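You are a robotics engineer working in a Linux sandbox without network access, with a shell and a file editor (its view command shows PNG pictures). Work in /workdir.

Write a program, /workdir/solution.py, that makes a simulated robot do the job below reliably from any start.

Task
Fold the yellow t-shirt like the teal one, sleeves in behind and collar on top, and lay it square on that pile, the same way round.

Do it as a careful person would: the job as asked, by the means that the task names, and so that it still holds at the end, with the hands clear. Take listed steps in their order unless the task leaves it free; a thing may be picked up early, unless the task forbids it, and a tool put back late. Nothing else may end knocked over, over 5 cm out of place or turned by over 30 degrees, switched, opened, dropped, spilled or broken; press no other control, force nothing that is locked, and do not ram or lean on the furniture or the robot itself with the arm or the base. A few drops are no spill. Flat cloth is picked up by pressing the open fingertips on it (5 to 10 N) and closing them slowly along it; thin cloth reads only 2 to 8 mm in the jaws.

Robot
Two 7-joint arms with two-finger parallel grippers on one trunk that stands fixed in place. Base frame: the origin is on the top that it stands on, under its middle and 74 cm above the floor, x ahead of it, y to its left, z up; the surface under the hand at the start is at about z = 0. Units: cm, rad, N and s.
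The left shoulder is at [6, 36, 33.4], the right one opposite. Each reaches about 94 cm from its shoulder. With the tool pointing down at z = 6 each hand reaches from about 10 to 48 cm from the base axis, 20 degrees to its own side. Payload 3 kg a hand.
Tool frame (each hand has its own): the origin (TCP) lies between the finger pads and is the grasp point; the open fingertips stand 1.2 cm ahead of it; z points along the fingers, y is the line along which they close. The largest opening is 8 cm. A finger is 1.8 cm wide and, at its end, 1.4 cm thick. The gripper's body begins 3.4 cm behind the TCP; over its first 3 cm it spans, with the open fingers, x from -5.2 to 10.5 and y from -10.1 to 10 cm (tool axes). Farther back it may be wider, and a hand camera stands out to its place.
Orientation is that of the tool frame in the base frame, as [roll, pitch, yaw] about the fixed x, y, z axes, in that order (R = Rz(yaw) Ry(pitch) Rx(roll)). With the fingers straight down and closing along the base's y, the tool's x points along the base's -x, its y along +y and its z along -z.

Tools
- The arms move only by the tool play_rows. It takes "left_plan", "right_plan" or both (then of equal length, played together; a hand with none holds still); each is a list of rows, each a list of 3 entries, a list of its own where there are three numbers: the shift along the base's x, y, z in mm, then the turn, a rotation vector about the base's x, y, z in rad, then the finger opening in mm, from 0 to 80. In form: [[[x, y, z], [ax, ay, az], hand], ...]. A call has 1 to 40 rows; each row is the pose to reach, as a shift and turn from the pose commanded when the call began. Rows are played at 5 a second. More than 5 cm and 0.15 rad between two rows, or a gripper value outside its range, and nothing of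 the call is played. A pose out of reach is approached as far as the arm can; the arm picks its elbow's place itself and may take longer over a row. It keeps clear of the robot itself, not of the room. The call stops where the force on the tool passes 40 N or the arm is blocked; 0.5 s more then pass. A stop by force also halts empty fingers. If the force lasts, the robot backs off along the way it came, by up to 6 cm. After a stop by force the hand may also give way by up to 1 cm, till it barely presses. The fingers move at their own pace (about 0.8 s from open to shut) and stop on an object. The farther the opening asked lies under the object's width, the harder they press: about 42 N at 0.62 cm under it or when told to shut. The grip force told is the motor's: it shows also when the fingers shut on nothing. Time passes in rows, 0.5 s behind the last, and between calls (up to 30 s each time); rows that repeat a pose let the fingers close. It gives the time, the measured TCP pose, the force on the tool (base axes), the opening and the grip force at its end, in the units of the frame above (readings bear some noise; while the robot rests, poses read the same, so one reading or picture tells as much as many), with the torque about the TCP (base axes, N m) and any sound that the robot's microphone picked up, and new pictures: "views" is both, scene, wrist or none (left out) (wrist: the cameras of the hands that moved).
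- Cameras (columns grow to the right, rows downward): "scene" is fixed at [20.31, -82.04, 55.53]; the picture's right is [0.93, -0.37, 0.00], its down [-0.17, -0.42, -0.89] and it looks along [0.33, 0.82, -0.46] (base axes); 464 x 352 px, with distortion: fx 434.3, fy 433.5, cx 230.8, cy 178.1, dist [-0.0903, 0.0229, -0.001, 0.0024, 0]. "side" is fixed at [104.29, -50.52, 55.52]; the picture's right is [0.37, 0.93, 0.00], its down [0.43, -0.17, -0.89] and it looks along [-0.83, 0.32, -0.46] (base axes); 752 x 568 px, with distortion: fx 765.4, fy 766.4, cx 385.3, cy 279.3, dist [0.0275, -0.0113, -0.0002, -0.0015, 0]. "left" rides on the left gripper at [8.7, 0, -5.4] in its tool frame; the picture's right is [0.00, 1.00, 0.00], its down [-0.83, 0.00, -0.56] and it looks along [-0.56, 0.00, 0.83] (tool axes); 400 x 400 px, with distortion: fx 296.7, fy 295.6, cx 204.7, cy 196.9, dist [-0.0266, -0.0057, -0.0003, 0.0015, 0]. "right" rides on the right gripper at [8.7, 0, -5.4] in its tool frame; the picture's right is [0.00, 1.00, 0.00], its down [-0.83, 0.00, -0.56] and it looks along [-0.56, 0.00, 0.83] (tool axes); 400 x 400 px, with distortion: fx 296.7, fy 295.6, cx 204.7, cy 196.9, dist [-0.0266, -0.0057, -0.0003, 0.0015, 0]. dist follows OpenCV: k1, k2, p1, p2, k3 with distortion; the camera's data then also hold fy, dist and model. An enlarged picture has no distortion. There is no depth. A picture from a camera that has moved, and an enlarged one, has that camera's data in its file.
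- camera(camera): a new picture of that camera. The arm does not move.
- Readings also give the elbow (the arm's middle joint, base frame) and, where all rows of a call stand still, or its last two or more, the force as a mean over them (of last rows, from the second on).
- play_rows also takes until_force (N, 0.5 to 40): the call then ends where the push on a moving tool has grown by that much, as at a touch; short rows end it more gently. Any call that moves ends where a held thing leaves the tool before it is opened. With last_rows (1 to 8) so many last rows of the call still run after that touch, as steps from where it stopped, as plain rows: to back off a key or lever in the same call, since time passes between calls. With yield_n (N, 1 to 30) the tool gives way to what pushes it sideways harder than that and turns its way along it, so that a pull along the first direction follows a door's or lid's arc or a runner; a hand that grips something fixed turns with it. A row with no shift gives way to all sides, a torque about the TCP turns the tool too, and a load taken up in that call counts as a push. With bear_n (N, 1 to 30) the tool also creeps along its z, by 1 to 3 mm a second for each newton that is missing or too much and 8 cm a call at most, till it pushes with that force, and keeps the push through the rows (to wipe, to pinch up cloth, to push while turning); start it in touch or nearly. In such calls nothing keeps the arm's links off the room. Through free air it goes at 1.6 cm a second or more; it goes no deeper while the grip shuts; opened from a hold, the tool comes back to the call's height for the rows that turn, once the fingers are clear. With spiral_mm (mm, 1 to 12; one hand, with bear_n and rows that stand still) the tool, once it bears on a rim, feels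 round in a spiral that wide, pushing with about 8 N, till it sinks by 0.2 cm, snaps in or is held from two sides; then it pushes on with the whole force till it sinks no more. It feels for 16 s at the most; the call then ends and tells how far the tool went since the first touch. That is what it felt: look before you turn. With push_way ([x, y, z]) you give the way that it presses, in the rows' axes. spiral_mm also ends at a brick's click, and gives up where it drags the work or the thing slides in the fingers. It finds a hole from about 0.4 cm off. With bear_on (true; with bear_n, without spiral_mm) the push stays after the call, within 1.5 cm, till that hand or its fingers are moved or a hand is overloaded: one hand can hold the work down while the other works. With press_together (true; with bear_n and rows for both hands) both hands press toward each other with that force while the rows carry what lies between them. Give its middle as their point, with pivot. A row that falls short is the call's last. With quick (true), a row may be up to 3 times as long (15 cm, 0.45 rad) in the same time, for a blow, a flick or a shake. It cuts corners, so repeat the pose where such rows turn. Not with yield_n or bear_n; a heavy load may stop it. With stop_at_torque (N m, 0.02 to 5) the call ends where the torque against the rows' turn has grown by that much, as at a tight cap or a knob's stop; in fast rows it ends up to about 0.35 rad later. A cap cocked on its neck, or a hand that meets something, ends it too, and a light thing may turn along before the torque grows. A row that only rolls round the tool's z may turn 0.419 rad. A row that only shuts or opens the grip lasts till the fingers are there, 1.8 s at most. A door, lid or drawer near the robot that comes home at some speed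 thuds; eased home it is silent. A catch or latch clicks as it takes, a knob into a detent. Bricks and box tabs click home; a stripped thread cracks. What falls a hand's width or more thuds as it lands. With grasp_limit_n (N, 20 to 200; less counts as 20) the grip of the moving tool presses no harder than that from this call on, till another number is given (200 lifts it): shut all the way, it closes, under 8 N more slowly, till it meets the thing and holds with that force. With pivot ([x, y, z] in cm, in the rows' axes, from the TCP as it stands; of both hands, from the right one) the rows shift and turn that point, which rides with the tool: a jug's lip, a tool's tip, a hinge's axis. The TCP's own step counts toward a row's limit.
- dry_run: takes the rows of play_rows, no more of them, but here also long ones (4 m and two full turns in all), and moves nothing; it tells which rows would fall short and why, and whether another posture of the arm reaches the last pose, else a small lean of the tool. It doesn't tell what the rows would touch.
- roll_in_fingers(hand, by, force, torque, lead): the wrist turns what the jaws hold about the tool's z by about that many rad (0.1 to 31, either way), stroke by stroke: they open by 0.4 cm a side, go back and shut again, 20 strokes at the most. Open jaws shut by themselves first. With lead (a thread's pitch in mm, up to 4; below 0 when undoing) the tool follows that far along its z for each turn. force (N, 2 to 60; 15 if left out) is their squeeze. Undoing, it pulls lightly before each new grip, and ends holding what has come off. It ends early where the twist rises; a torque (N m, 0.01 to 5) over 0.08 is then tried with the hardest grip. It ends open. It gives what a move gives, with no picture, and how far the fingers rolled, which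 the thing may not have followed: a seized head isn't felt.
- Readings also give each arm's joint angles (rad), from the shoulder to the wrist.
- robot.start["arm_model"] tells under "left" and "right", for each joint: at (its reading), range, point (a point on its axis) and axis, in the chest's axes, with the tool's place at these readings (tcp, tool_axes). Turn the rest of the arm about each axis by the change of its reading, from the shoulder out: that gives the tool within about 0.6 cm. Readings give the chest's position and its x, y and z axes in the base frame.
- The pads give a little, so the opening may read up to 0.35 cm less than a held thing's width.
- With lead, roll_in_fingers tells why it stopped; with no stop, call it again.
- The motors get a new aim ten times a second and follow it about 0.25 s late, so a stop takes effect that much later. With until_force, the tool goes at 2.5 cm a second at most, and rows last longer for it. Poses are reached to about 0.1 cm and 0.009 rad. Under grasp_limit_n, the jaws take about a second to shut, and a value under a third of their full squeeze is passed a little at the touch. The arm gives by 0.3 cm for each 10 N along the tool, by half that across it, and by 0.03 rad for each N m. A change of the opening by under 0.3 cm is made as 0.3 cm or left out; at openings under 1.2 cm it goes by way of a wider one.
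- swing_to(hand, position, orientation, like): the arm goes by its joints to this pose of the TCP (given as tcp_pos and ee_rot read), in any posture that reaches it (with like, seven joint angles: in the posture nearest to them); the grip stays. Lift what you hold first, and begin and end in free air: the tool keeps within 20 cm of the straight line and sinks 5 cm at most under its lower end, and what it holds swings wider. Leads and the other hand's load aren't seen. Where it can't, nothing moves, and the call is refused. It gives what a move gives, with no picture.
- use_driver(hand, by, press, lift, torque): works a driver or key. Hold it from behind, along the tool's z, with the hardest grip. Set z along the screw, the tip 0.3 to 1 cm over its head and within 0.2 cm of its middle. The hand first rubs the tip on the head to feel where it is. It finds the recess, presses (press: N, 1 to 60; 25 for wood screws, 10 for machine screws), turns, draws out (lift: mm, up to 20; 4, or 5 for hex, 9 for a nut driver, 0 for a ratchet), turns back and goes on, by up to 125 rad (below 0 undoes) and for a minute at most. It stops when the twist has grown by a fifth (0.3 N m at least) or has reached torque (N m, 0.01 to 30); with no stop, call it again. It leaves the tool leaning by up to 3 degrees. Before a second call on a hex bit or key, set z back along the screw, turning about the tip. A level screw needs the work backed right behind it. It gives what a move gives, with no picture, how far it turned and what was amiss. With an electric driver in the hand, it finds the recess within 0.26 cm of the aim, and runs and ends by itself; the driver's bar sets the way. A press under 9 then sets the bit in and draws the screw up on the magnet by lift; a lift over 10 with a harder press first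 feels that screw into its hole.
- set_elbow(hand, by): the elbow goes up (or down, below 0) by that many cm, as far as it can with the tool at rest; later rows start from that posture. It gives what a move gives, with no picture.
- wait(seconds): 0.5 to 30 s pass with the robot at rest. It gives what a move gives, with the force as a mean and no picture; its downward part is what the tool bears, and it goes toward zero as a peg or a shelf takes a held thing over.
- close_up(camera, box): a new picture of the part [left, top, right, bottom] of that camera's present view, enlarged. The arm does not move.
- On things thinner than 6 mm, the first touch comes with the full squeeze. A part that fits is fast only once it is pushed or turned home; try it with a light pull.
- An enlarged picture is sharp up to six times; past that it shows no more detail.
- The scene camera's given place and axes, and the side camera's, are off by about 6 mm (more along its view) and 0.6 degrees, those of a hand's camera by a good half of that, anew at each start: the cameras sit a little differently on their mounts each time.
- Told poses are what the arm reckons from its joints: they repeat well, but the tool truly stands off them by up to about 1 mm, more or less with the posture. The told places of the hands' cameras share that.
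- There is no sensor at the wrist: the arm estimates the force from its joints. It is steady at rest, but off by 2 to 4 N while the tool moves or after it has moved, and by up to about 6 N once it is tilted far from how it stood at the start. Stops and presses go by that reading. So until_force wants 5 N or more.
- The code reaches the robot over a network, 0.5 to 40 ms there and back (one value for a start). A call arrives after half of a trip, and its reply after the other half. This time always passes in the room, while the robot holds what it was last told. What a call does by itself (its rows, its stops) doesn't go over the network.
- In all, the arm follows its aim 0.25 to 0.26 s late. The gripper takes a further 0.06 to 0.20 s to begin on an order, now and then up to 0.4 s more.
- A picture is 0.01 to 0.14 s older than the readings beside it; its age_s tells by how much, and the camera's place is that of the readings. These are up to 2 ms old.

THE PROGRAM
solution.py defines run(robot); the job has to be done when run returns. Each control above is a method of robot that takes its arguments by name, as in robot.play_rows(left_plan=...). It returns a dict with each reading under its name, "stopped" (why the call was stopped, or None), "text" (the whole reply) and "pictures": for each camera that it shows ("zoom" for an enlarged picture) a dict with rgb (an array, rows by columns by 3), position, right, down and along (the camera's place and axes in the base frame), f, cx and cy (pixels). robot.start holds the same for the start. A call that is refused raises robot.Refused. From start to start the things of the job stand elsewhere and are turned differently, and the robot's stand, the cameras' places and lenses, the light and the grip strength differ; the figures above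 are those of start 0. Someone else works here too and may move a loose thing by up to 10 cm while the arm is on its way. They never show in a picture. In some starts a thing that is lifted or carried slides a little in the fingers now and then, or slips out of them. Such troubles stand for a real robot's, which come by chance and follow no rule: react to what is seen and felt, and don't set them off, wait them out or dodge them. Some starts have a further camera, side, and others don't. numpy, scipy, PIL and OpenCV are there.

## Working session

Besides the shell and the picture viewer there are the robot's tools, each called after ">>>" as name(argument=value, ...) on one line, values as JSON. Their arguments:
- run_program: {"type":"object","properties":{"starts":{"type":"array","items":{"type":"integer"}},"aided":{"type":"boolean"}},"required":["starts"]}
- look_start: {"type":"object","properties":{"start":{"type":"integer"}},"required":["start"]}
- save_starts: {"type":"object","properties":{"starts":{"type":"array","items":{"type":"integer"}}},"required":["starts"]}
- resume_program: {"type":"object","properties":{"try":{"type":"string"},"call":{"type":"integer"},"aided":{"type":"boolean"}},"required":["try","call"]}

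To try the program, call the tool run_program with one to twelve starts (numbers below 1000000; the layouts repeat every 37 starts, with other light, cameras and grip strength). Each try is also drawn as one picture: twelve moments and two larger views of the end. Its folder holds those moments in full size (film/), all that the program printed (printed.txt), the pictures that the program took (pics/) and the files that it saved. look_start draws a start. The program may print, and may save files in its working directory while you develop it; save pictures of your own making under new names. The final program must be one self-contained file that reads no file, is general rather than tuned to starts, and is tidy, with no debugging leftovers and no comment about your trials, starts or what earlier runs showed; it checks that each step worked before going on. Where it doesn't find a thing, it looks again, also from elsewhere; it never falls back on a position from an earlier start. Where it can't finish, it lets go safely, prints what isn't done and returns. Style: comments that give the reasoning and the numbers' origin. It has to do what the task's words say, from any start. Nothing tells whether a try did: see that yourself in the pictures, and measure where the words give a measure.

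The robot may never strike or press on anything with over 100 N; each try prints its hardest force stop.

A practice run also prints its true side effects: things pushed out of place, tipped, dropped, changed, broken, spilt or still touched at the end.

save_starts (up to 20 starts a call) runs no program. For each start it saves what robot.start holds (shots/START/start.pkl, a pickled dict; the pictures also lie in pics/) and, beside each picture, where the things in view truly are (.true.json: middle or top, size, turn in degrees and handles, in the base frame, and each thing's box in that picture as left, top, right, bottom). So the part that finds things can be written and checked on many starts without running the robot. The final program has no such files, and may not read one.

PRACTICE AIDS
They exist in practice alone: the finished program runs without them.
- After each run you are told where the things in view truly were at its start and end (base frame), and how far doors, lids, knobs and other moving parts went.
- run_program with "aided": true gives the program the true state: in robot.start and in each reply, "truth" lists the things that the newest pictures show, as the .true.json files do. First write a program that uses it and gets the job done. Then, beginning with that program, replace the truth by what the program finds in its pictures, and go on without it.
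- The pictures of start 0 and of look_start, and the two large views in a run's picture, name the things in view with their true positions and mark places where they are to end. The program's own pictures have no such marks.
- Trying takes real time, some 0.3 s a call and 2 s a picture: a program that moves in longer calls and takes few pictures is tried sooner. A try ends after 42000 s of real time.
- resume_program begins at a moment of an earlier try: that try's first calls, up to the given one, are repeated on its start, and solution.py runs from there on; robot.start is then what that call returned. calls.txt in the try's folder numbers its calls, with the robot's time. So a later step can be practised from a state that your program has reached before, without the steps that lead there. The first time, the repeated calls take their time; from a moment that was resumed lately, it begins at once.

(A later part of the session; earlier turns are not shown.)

```bash
cd /workdir && ls && cat build.sh && ls dev && cat dev/x14.py && wc -l dev/*.py
```

```text
build.sh
dev
dev_x10
dev_x13
dev_x5
dev_x6
dev_x7
dev_x9
pics
runs
shots
solution.py
start0
tmp
#!/bin/sh
cd /workdir; cat dev/a_core.py dev/log.py dev/b_arms.py dev/c_plan.py dev/d_shirt.py dev/e_see.py dev/f_moves.py dev/g_job.py > solution.py
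for f in "$@"; do cat dev/$f.py >> solution.py; done
a_core.py
air.py
b_arms.py
base0.py
c_plan.py
d_shirt.py
dry.py
e_see.py
f_moves.py
g_job.py
log.py
x10.py
x11.py
x12.py
x13.py
x14.py
x2.py
x3.py
x4.py
x5.py
x6.py
x7.py
x7a.py
x8.py
x9.py


class Done(Exception):
    pass


VARIANTS = [dict(land='shelf', peel=True), dict(land='trail', peel=True), dict(land='shelf', peel=False), dict(land='shelf', peel=True)]


class Test(Job):
    def see_shirt(self):
        shape = Job.see_shirt(self)
        if time.time() - LOG.t0 > CAP - dict(open=1500, side=900, strip=600, packet=300).get(self.stage, -600):
            raise Done
        return shape

    def land(self, *a, **k):
        VARIANT.update(VARIANTS[(STARTS.index(START) + self.landings) % 4 if START in STARTS else 0])
        LOG('VARIANT', VARIANT)
        Job.land(self, *a, **k)

    def check_landing(self, shape):
        for camera in ('scene', 'side'):
            try:
                pic = self.arms.robot.camera(camera=camera)['pictures'][camera]
                u, v = project(pic, np.append(self.room.pile.origin, 4.0))
                r = pic['f'] * 19 / length(np.append(self.room.pile.origin, 4.0) - pic['position'])
                rows, cols = pic['rgb'].shape[:2]
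                self.arms.robot.close_up(camera=camera, box=[int(max(u - r, 0)), int(max(v - 0.75 * r, 0)), int(min(u + r, cols)), int(min(v + 0.75 * r, rows))])
            except Exception as e:
                LOG('no', camera, str(e)[:50])
        if self.landings < 2 and time.time() - LOG.t0 < CAP - 1500:
            frame, size, fault = self.misplacement(shape)
            if fault < 3 and face_up(shape, Frame(frame([0, size[1] / 2]), frame.angle)):
                self.land(shape, frame, size, flips=False)
                return True
        return Job.check_landing(self, shape)


def run(robot):
    global TIME, CAP
    CAP = 180 * 60
    TIME = dict(open=999)
    try:
        Test(robot).run()
    except Done:
        LOG('END done')
    except Exception:
        import traceback
        LOG('FAILED', traceback.format_exc()[-900:])


STARTS = [41, 43, 47, 50, 51, 54, 55, 56, 57, 59, 60, 67]
   135 dev/a_core.py
    75 dev/air.py
   127 dev/b_arms.py
    46 dev/base0.py
   166 dev/c_plan.py
   234 dev/d_shirt.py
    26 dev/dry.py
   194 dev/e_see.py
   217 dev/f_moves.py
   371 dev/g_job.py
    27 dev/log.py
    66 dev/x10.py
    19 dev/x11.py
    32 dev/x12.py
    90 dev/x13.py
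    53 dev/x14.py
    62 dev/x2.py
    27 dev/x3.py
   209 dev/x4.py
   189 dev/x5.py
   334 dev/x6.py
    18 dev/x7.py
    40 dev/x7a.py
    43 dev/x8.py
    20 dev/x9.py
  2820 total
```

```bash
cd /workdir && cat dev/a_core.py dev/log.py dev/b_arms.py dev/c_plan.py
```

```text
import collections
import itertools
import re

import cv2
import numpy as np
from scipy import ndimage, optimize
from scipy.spatial.transform import Rotation

HANDS = ('left', 'right')
OTHER = {'left': 'right', 'right': 'left'}
SIDE = {'left': 1, 'right': -1}
BASE = {'left': np.array([6.0, 36.0]), 'right': np.array([6.0, -36.0])}
CAMERA_AT = np.array([8.7, 0.0, -5.4])
CAMERA_SLANT = 0.594
TABLE_TINT = np.array([0.78, 1, 0.78])


def unit(angle):
    return np.stack([np.cos(angle), np.sin(angle)], -1)


def bearing(v):
    return np.arctan2(v[..., 1], v[..., 0])


def wrap(angle):
    return (angle + np.pi) % (2 * np.pi) - np.pi


def length(v):
    return np.linalg.norm(v, axis=-1)


def direction(v):
    return v / (length(v)[..., None] + 1e-9)


def project(pic, points):
    d = points - np.asarray(pic['position'])
    depth = d @ np.asarray(pic['along'])
    ahead = depth > 1
    depth = np.where(ahead, depth, 1)
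    x, y = d @ np.asarray(pic['right']) / depth, d @ np.asarray(pic['down']) / depth
    r2 = x * x + y * y
    k1, k2, p1, p2, k3 = pic.get('dist', np.zeros(5))
    radial = 1 + r2 * (k1 + r2 * (k2 + r2 * k3))
    u = pic['f'] * (x * radial + 2 * p1 * x * y + p2 * (r2 + 2 * x * x)) + pic['cx']
    v = pic.get('fy', pic['f']) * (y * radial + p1 * (r2 + 2 * y * y) + 2 * p2 * x * y) + pic['cy']
    good = ahead & (r2 < 1.5)
    return np.where(good, u, -99).astype(np.float32), np.where(good, v, -99).astype(np.float32)


def hsv(rgb):
    return cv2.split(cv2.cvtColor(cv2.GaussianBlur(rgb, (0, 0), 0.8).astype(np.float32) / 255, cv2.COLOR_RGB2HSV))


def is_yellow(rgb):
    h, s, v = hsv(rgb)
    return (h > 33) & (h < 66) & (s > 0.48) & (v > 0.08)


def is_teal(rgb):
    h, s, v = hsv(rgb)
    return (h > 164) & (h < 200) & (s > 0.33) & (v > 0.12)


def is_table(rgb):
    h, s, v = hsv(rgb)
    return (h > 62) & (h < 152) & (s > 0.1) & (s < 0.5) & (v > 0.1)


def balanced(pic, gains):
    return dict(pic, rgb=(pic['rgb'] * gains).round().astype(np.uint8))


def colour_gains(pic, table_points):
    u, v = project(pic, table_points)
    seen = (np.minimum(u, v) > 0) & (u < pic['rgb'].shape[1]) & (v < pic['rgb'].shape[0])
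    samples, gains = pic['rgb'][v[seen].astype(int), u[seen].astype(int)], np.ones(3)
    for _ in range(2):
        if len(samples) > 40:
            gains = TABLE_TINT / np.median((samples + 1.0) / (samples[:, 1:2] + 1.0), axis=0)
            gains /= gains.max()
        samples = pic['rgb'][is_table(balanced(pic, gains)['rgb'])]
    return gains


class Grid:
    def __init__(self, centre, half, step):
        self.step = step
        self.origin = np.asarray(centre[:2], float) - half
        self.n = int(2 * half / step)
        self.xy = self.origin + step * np.moveaxis(np.indices((self.n, self.n)), 0, -1)

    def sample(self, pic, image, z, outside=0):
        u, v = project(pic, np.dstack([self.xy, np.full((self.n, self.n), z)]))
        return cv2.remap(image.astype(np.float32), u, v, cv2.INTER_LINEAR, borderValue=outside)

    def read(self, field, xy):
        index = np.moveaxis((xy - self.origin) / self.step, -1, 0)
        return ndimage.map_coordinates(field, index.reshape(2, -1), order=1, mode='nearest').reshape(xy.shape[:-1])


def largest(mask):
    labels, count = ndimage.label(mask)
    if not count:
        return mask
    return labels == 1 + np.argmax(np.bincount(labels.ravel())[1:])


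def find_table(pics):
    grid = Grid((25, 0), 95, 1.0)
    score = np.zeros((grid.n, grid.n))
    for pic in pics:
        rgb = pic['rgb']
        top = is_table(rgb) | is_yellow(rgb) | is_teal(rgb)
        h, s, v = hsv(rgb)
        vote = np.where(top, 1.0, np.where((s > 0.1) & (h < 45), -1.0, -0.3))
        score += grid.sample(pic, vote, 0.0)
    score = np.clip(score, -1, 1)
    seen = score != 0
    xy, score = grid.xy[seen], score[seen]
    best = (-np.inf,)
    for angle in np.radians(np.arange(0, 90)):
        ways = unit(angle + np.arange(4) * np.pi / 2)
        along = np.rint(xy @ ways.T).astype(int)
        edges = np.full(4, 30)
        for k in list(range(4)) * 3:
            inside = (np.delete(along, k, 1) <= np.delete(edges, k)).all(1)
            gain = np.cumsum(np.bincount(along[inside, k].clip(0), score[inside]))
            edges[k] = np.argmax(gain)
        if gain.max() > best[0]:
            best = (gain.max(), ways, edges.astype(float))
    return best[1], best[2]


import os, time, json
class Log:
    def __init__(s): s.f=open('log.txt','a'); s.t0=time.time(); s.n=0
    def __call__(s,*a): print(*[np.round(x,2).tolist() if isinstance(x,(np.ndarray,float,np.floating)) else x for x in a],file=s.f,flush=True)
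    def call(s,arms,last,count,opt):
        l=arms.reading; s.n+=1
        o=[f"m{s.n} t={l['time_s']:.1f} real={time.time()-s.t0:.0f} rows={count}"]
        for h,p in last.items():
            e=length(arms.now(h)[:3]-p[:3])
            o.append(f"{h[0]}:{np.round(arms.now(h)[:6],1).tolist()} F{l[h+'_force']} w{l[h+'_width']}"+(f' ERR{e:.1f}' if e>0.6 else '')+f" e{length(links(h,arms.now(h))[0][5]-l[h+'_elbow']):.0f} q{np.round(l.get(h+'_joint angles',[0]),1).tolist()}".replace(', ',','))
        s(*o,opt or '', l['stopped'] or '')
        for line in l['text'].split('\n'):
            if line and not any(line.startswith(k) for k in ('time_s','left_','right_','chest','left joints','right joints','stopped','stops so far')): s('     |',line[:300])
    def truth(s,rep,tag=''):
        s(tag,'PICS',sorted(f[:3] for f in os.listdir('pics'))[-1] if os.path.isdir('pics') else '')
        for t in rep.get('truth',[]):
            if 'yellow' in t['name']: s(tag,'TRUTH',t['own_corners'],'neck',t['neck'],'open',t['lies_open'],'top',t['top_z'],'corners',t['corners'])
            elif 'teal' in t['name'] or 'white' in t['name']: s(tag,'TEAL' if 'teal' in t['name'] else 'TEALW',t['centre'],t.get('yaw'))
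    def shot(s,arms,tag,*cameras):
        for c in cameras:
            try: rep=arms.robot.camera(camera=c)
            except arms.robot.Refused: pass
        s.truth(rep,tag)
LOG=Log()
START=int(os.getcwd().split('start')[-1].split('_')[0]) if 'start' in os.getcwd() else -1


def pose(xy, z, yaw, lean=(0, 0), grip=0):
    return np.array([xy[0], xy[1], z, yaw, lean[0], lean[1], grip], float)


def changed(p, z=None, grip=None):
    p = np.array(p, float)
    p[2] = p[2] if z is None else z
    p[6] = p[6] if grip is None else grip
    return p


def attitude(p):
    tip = np.stack([p[..., 5], -p[..., 4], 0 * p[..., 4]], -1)
    return Rotation.from_rotvec(tip) * Rotation.from_euler('z', p[..., 3]) * Rotation.from_euler('y', np.pi)


def shifted(p, by):
    return p + np.pad(by, (0, 7 - len(by)))


def backed(p, by, grip=None):
    return changed(shifted(p, attitude(p).apply([0, 0, -by])), grip=grip)


def middle_yaw(hand, xy):
    return bearing(xy[..., :2] - BASE[hand]) - SIDE[hand] * 0.785


def camera_pose(at, target, yaw=None):
    d = np.append(target, 0) - at
    yaw = bearing(d) if yaw is None else yaw
    p = pose(at, at[2], yaw, direction(d[:2]) * np.arctan2(length(d[:2]), -d[2]) - CAMERA_SLANT * unit(yaw), 80)
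    return shifted(p, -attitude(p).apply(CAMERA_AT))


class Arms:
    def __init__(self, robot):
        self.robot = robot
        self.reading = robot.start
        self.grip = {h: 10 * min(self.width(h), 8.0) for h in HANDS}

    def width(self, hand):
        return self.reading[hand + '_width']

    def now(self, hand):
        place = np.array(self.reading[hand + '_tcp_pos'])
        turn = Rotation.from_euler('xyz', self.reading[hand + '_ee_rot'])
        z = turn.apply([0, 0, 1])
        lean = direction(z[:2]) * np.arctan2(length(z[:2]), -z[2])
        x = (Rotation.from_rotvec([-lean[1], lean[0], 0]) * turn).apply([-1, 0, 0])
        middle = middle_yaw(hand, place)
        return pose(place, place[2], middle + wrap(bearing(x) - middle), lean, self.grip[hand])

    def steps(self, stops):
        at = {h: self.now(h) for h in HANDS if any(h in stop for stop in stops)}
        steps, ends = [], []
        for stop in stops:
            goal = {h: stop.get(h, at[h]) for h in at}
            count = max(max(5 * length(goal[h][:3] - at[h][:3]) / stop.get('speed', 23), length(goal[h][3:6] - at[h][3:6]) / 0.13) for h in at)
            for t in np.linspace(0, 1, 1 + max(1, int(np.ceil(count - 1e-6))))[1:]:
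                steps.append({h: changed(at[h] + t * (goal[h] - at[h]), grip=goal[h][6]) for h in at})
            at = goal
            ends.append(len(steps) - 1)
        return steps, ends

    def plans(self, steps):
        plans = {}
        for hand in steps[0]:
            start, path = self.now(hand), np.array([step[hand] for step in steps])
            turns = (attitude(path) * attitude(start).inv()).as_rotvec()
            for before, turn in zip(turns, turns[1:]):
                other_way = turn - 2 * np.pi * direction(turn)
                if length(other_way - before) < length(turn - before):
                    turn[:] = other_way
            plans[hand + '_plan'] = [[(10 * (p - start)[:3]).tolist(), turn.tolist(), float(p[6])] for p, turn in zip(path, turns)]
        return plans

    def move(self, *stops, views='none', **options):
        steps, misses = self.steps(stops)[0], 0
        while steps:
            turned = [max(length(step[h][3:6] - steps[0][h][3:6]) for h in step) for step in steps[:40]]
            count = int(np.argmax(np.append(turned, 9) > 2.5))
            self.reading = self.robot.play_rows(**self.plans(steps[:count]), views=views if count == len(steps) else 'none', **options)
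            short = re.search(r'as far as the arm can: row (\d+)', self.reading['text'])
            done = int(short[1]) if short else count
            last, steps = steps[done - 1], steps[done:]
            self.grip.update({h: p[6] for h, p in last.items()})
            LOG.call(self, last, done, options)
            misses += bool(short)
            if self.reading['stopped'] or misses > 3 or short and max(length(self.now(h)[:3] - p[:3]) for h, p in last.items()) > 3:
                return False
            if short and steps:
                steps = self.steps(steps)[0]
        return True

    def first_miss(self, stops):
        steps, ends = self.steps(stops)
        keep = np.union1d(ends, np.linspace(0, len(steps) - 1, 40 - len(stops)).round().astype(int))
        try:
            text = self.robot.dry_run(**self.plans([steps[i] for i in keep]))['text']
        except self.robot.Refused as why:
            LOG('   refused', why)
            return list(steps[0]), len(stops) - 1
        misses = sorted((int(row), hand) for hand, row in re.findall(r'(left|right) hand would fall short: row (\d+)', text))
        if not misses:
            return None
        row, hand = misses[0]
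        LOG('   dry', hand, 'stop', int(np.searchsorted(ends, keep[row - 1])), 'of', len(stops), steps[keep[row - 1]][hand][:6].round(1), re.findall(r'\(row \d+: ([^;]*; [^;]*)', text)[:1])
        return [hand], int(np.searchsorted(ends, keep[row - 1]))

    def swing(self, hand, p):
        if length(p[:3] - self.now(hand)[:3]) < 0.5 and length(p[3:6] - self.now(hand)[3:6]) < 0.03:
            return True
        try:
            self.reading = self.robot.swing_to(hand=hand, position=p[:3].tolist(), orientation=attitude(p).as_euler('xyz').tolist(), like=posture(hand, p))
        except self.robot.Refused as why:
            LOG('   swing refused', hand, p[:6].round(1), why)
            return False
        LOG.call(self, {hand: p}, 'swing', '')
        return not self.reading['stopped']

    def picture(self, camera):
        reply = self.robot.camera(camera=camera)
        LOG.last = reply
        return reply['pictures'][camera]


RADII = np.array([9, 8, 8, 7, 6.5, 6.5, 6, 6, 7, 7, 6, 5, 4, 5.3, 4, 3, 2.5], np.float32)
BODY = np.array([(x, y, -3.4) for x in (-3.2, 3.2) for y in (-10, -5, 0, 5, 10)] + [(10.5, 0, -4)])
FINGERTIPS = np.array([(0, y, 1.2) for y in (-3.3, 0, 3.3)])
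TWISTS = (0, -0.5, 0.5, -1.0, 1.0, -1.57, 1.57)
PINCH_LEANS = ((0, 0), (0.12, 0), (0.25, 0), (-0.15, 0), (-0.3, 0), (-0.42, 0), (-0.55, 0))
AIR_LEANS = ((0, 0), (0, 0.3), (0, 0.55), (0, -0.3), (0, -0.55), (-0.3, 0), (0.25, 0))
PARKED = {h: np.array([pose(BASE[h] + 32 * unit(SIDE[h] * out), 42, SIDE[h] * (out - 0.8), grip=80) for out in (0.3, 0.9, 1.4)]) for h in HANDS}
PILE_HALF = np.array([9.45, 11.45])
PILE_TOP = 4.2


def tool_axes(p):
    return attitude(p.reshape(-1, 7)).as_matrix().reshape(*p.shape[:-1], 3, 3)


def links(hand, p):
    x, y, z = np.moveaxis(tool_axes(p), -1, 0)
    tcp, shoulder = p[..., :3], np.append(BASE[hand], 33.4)
    flange = tcp - 20.7 * z
    out = direction((flange - shoulder) * [1, 1, 0])
    wrist = flange - 8.8 * direction(out - z * (out * z).sum(-1, keepdims=True))
    span, way = length(wrist - shoulder)[..., None], direction(wrist - shoulder)
    along = (32.66 ** 2 - 39.28 ** 2 + span ** 2) / (2 * span)
    up = [0, 0, 1] * (way * out).sum(-1, keepdims=True) - out * way[..., 2:]
    elbow = shoulder + along * way + np.sqrt((32.66 ** 2 - along ** 2).clip(0)) * direction(up)
    spheres = ([shoulder * [1, 1, t] + 0 * tcp for t in (0.25, 0.6, 1)]
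               + [shoulder + t * (elbow - shoulder) for t in (0.33, 0.67, 1)]
               + [elbow + t * (wrist - elbow) for t in (0.25, 0.5, 0.75, 1)]
               + [flange, flange + 8 * z] + [tcp - 7 * z + t * y for t in (-6.5, 0, 6.5)] + [tcp - 6 * z + 8 * x, tcp - z])
    return np.stack(spheres, -2).astype(np.float32), span[..., 0]


def posture(hand, p):
    shoulder, elbow, wrist = links(hand, p)[0][[2, 5, 9]]
    out = bearing(wrist - shoulder)
    upper, fore = (np.arctan2(link[:2] @ unit(out), link[2]) for link in (elbow - shoulder, wrist - elbow))
    joints = [-SIDE[hand] * out, upper - 0.255, 0, fore - upper + 0.467, 0, np.pi - 0.212 - fore - p[4:6] @ unit(out), SIDE[hand] * (p[3] - out)]
    return [float(q) for q in joints]


def gaps(a, b, first=0):
    return (length(a[..., first:, None, :] - b[..., None, first:, :]) - RADII[first:, None] - RADII[first:]).min((-1, -2))


def worry(margin):
    return np.exp(-np.maximum(margin, -8) / 1.2)


def off_box(frame, half, xy):
    beyond = abs(frame.local(xy[..., :2])) - half
    return length(beyond.clip(0)) + beyond.max(-1).clip(max=0)


class Room:
    def __init__(self, ways, edges, pile):
        self.ways, self.edges, self.pile = ways, edges, pile
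        self.docks = []

    def with_pile(self, pile):
        return Room(self.ways, self.edges, pile)

    def inside_edge(self, xy):
        return (self.edges - xy @ self.ways.T).min(-1)

    def off_pile(self, xy):
        return off_box(self.pile, PILE_HALF, xy)

    def off_robot(self, xy):
        return np.minimum.reduce([length(xy) - 5.5] + [length(xy - BASE[h]) - 9 for h in HANDS])

    def free(self, xy):
        return np.minimum.reduce([self.inside_edge(xy), self.off_pile(xy), self.off_robot(xy)])

    def footing(self, xy):
        return np.minimum(abs(self.off_pile(xy)) - 0.5, np.minimum(self.inside_edge(xy) - 1, self.off_robot(xy)))

    def height(self, xy):
        return PILE_TOP * np.clip(0.75 - self.off_pile(xy) / 2, 0, 1)

    def spot(self, xy):
        return np.append(xy, 1.5 + PILE_TOP * (self.off_pile(xy) < 0))

    def over_pile(self, track):
        lift = PILE_TOP * np.clip(2.5 - self.off_pile(track) / 2, 0, 1) * (track[:, 2] < 12)
        return track + np.outer(lift, [0, 0, 1])

    def headroom(self, poses):
        axes = np.swapaxes(tool_axes(poses), -1, -2)
        body, tips = (poses[..., None, :3] + points @ axes for points in (BODY, FINGERTIPS))
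        return np.minimum.reduce([body[..., 2].min(-1) - 0.5, np.maximum(body[..., 2] - PILE_TOP, self.off_pile(body) - 0.5).min(-1),
                                  np.maximum(tips[..., 2] - PILE_TOP + 1.5, self.off_pile(tips) - 0.8).min(-1)])

    def arm_cost(self, hand, poses):
        spheres, span = links(hand, poses)
        margins = [1.5 * (span - 22), 1.5 * (71.4 - span), 10 * (2.86 - abs(poses[..., 3] - middle_yaw(hand, poses))),
                   (length(spheres[..., :2]) - RADII).min(-1) - 1.5,
                   (length(spheres[..., 10:, None, :] - spheres[..., None, :3, :]) - RADII[10:, None] - RADII[:3]).min((-1, -2)) + 0.5,
                   length(spheres[..., 10, :] - np.append(BASE[OTHER[hand]], 33.4)) - 18, 3 * self.headroom(poses)]
        return spheres, worry(np.array(margins)).sum(0)


def choices(hand, track, twists, first_leans, leans):
    yaw = np.unwrap(track[:, 3])[:, None] + twists
    yaw -= 2 * np.pi * np.rint((yaw - middle_yaw(hand, track)[:, None]).mean(0) / (2 * np.pi))
    leans = np.array([first_leans] + [leans] * (len(track) - 1))[:, None]
    poses = np.zeros((*yaw.shape, leans.shape[2], 7))
    poses[..., :track.shape[1]] = track[:, None, None]
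    poses[..., 3] = yaw[..., None]
    poses[..., 4:6] += unit(poses[..., 3]) * leans[..., :1] + direction(poses[..., :2] - BASE[hand]) * leans[..., 1:]
    poses[..., :2] -= 1.2 * poses[..., 4:6]
    return poses


class Plan:
    def __init__(self, room, tracks, pinching=HANDS, cost=0.0, note=None, twists=TWISTS[:5], twist_cost=0.15, leans=None):
        self.room, self.moving, self.pinching, self.extra, self.note = room, list(tracks), pinching, cost, note
        self.poses, self.costs, spheres = {}, {}, {}
        for h in HANDS:
            if h in tracks:
                air = leans or AIR_LEANS
                self.poses[h] = choices(h, np.asarray(tracks[h], float), twists, leans or (PINCH_LEANS if h in pinching else air), air)
                liking = twist_cost * np.abs(twists)[:, None] + 0.2 * length(self.poses[h][..., 4:6])
            else:
                self.poses[h], liking = PARKED[h][None, :, None], 0.02 * np.arange(3)[:, None]
            spheres[h], cost = room.arm_cost(h, self.poses[h])
            if h in tracks and h in pinching:
                above = self.poses[h][0].copy()
                above[..., :3] -= 12 * tool_axes(above)[..., 2]
                cost[0] = np.maximum(cost[0], room.arm_cost(h, above)[1]) + 0.8 * length(above[..., 4:6])
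            self.costs[h] = cost + liking
        a, b = (spheres[h].reshape(len(spheres[h]), -1, 3) for h in HANDS)
        apart = np.sqrt(abs((a * a).sum(-1)[:, :, None] + (b * b).sum(-1)[:, None] - 2 * a @ b.transpose(0, 2, 1)))
        apart = apart.reshape(-1, *spheres['left'].shape[1:4], *spheres['right'].shape[1:4])
        self.meeting = worry(((apart - RADII[:, None, None, None]).min(3) - RADII).min(-1))
        self.choose()

    def choose(self):
        total = self.meeting + self.costs['left'][..., None, None] + self.costs['right'][:, None, None]
        each = total.min((2, 4))
        overall = (each.mean(0) + each.max(0)) / 2
        twists = np.unravel_index(overall.argmin(), overall.shape)
        self.cost, self.stops = self.extra + overall.min(), []
        for k, table in enumerate(total[:, twists[0], :, twists[1]]):
            leans = np.unravel_index(table.argmin(), table.shape)
            self.stops.append({h: self.poses[h][k % len(self.poses[h]), twist, lean] for h, twist, lean in zip(HANDS, twists, leans)})

    def shun(self, hand, poses):
        for p, weight in zip(poses, (0.8, 0.25)):
            d = self.poses[hand] - p
            self.costs[hand] += weight * np.exp(-(length(d[..., :3]) / 3.5) ** 2 - (d[..., 3] / 0.5) ** 2 - (length(d[..., 4:6]) / 0.2) ** 2)
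        self.choose()


def reach_cost(points):
    cost = 0
    for hand in HANDS:
        xy, z, other = points[hand][..., :2], points[hand][..., 2], points[OTHER[hand]][..., :2]
        radius, way = length(xy - BASE[hand]), direction(xy - BASE[hand])
        farthest = 11 + np.sqrt(72 ** 2 - (z - 12.7) ** 2)
        cost = cost + worry(radius - 20) + worry(farthest - radius) + worry(length(xy) - 14) + worry(length(xy - BASE[OTHER[hand]]) - 19)
        for thing, gap in ((other, 8), (np.zeros(2), 8)):
            aside = -SIDE[hand] * (way[..., 0] * (thing - xy)[..., 1] - way[..., 1] * (thing - xy)[..., 0])
            cost = cost + worry(np.where(((thing - xy) * way).sum(-1) < 0, aside, length(thing - xy)) / 2 - gap / 2).clip(max=8)
    return cost
```

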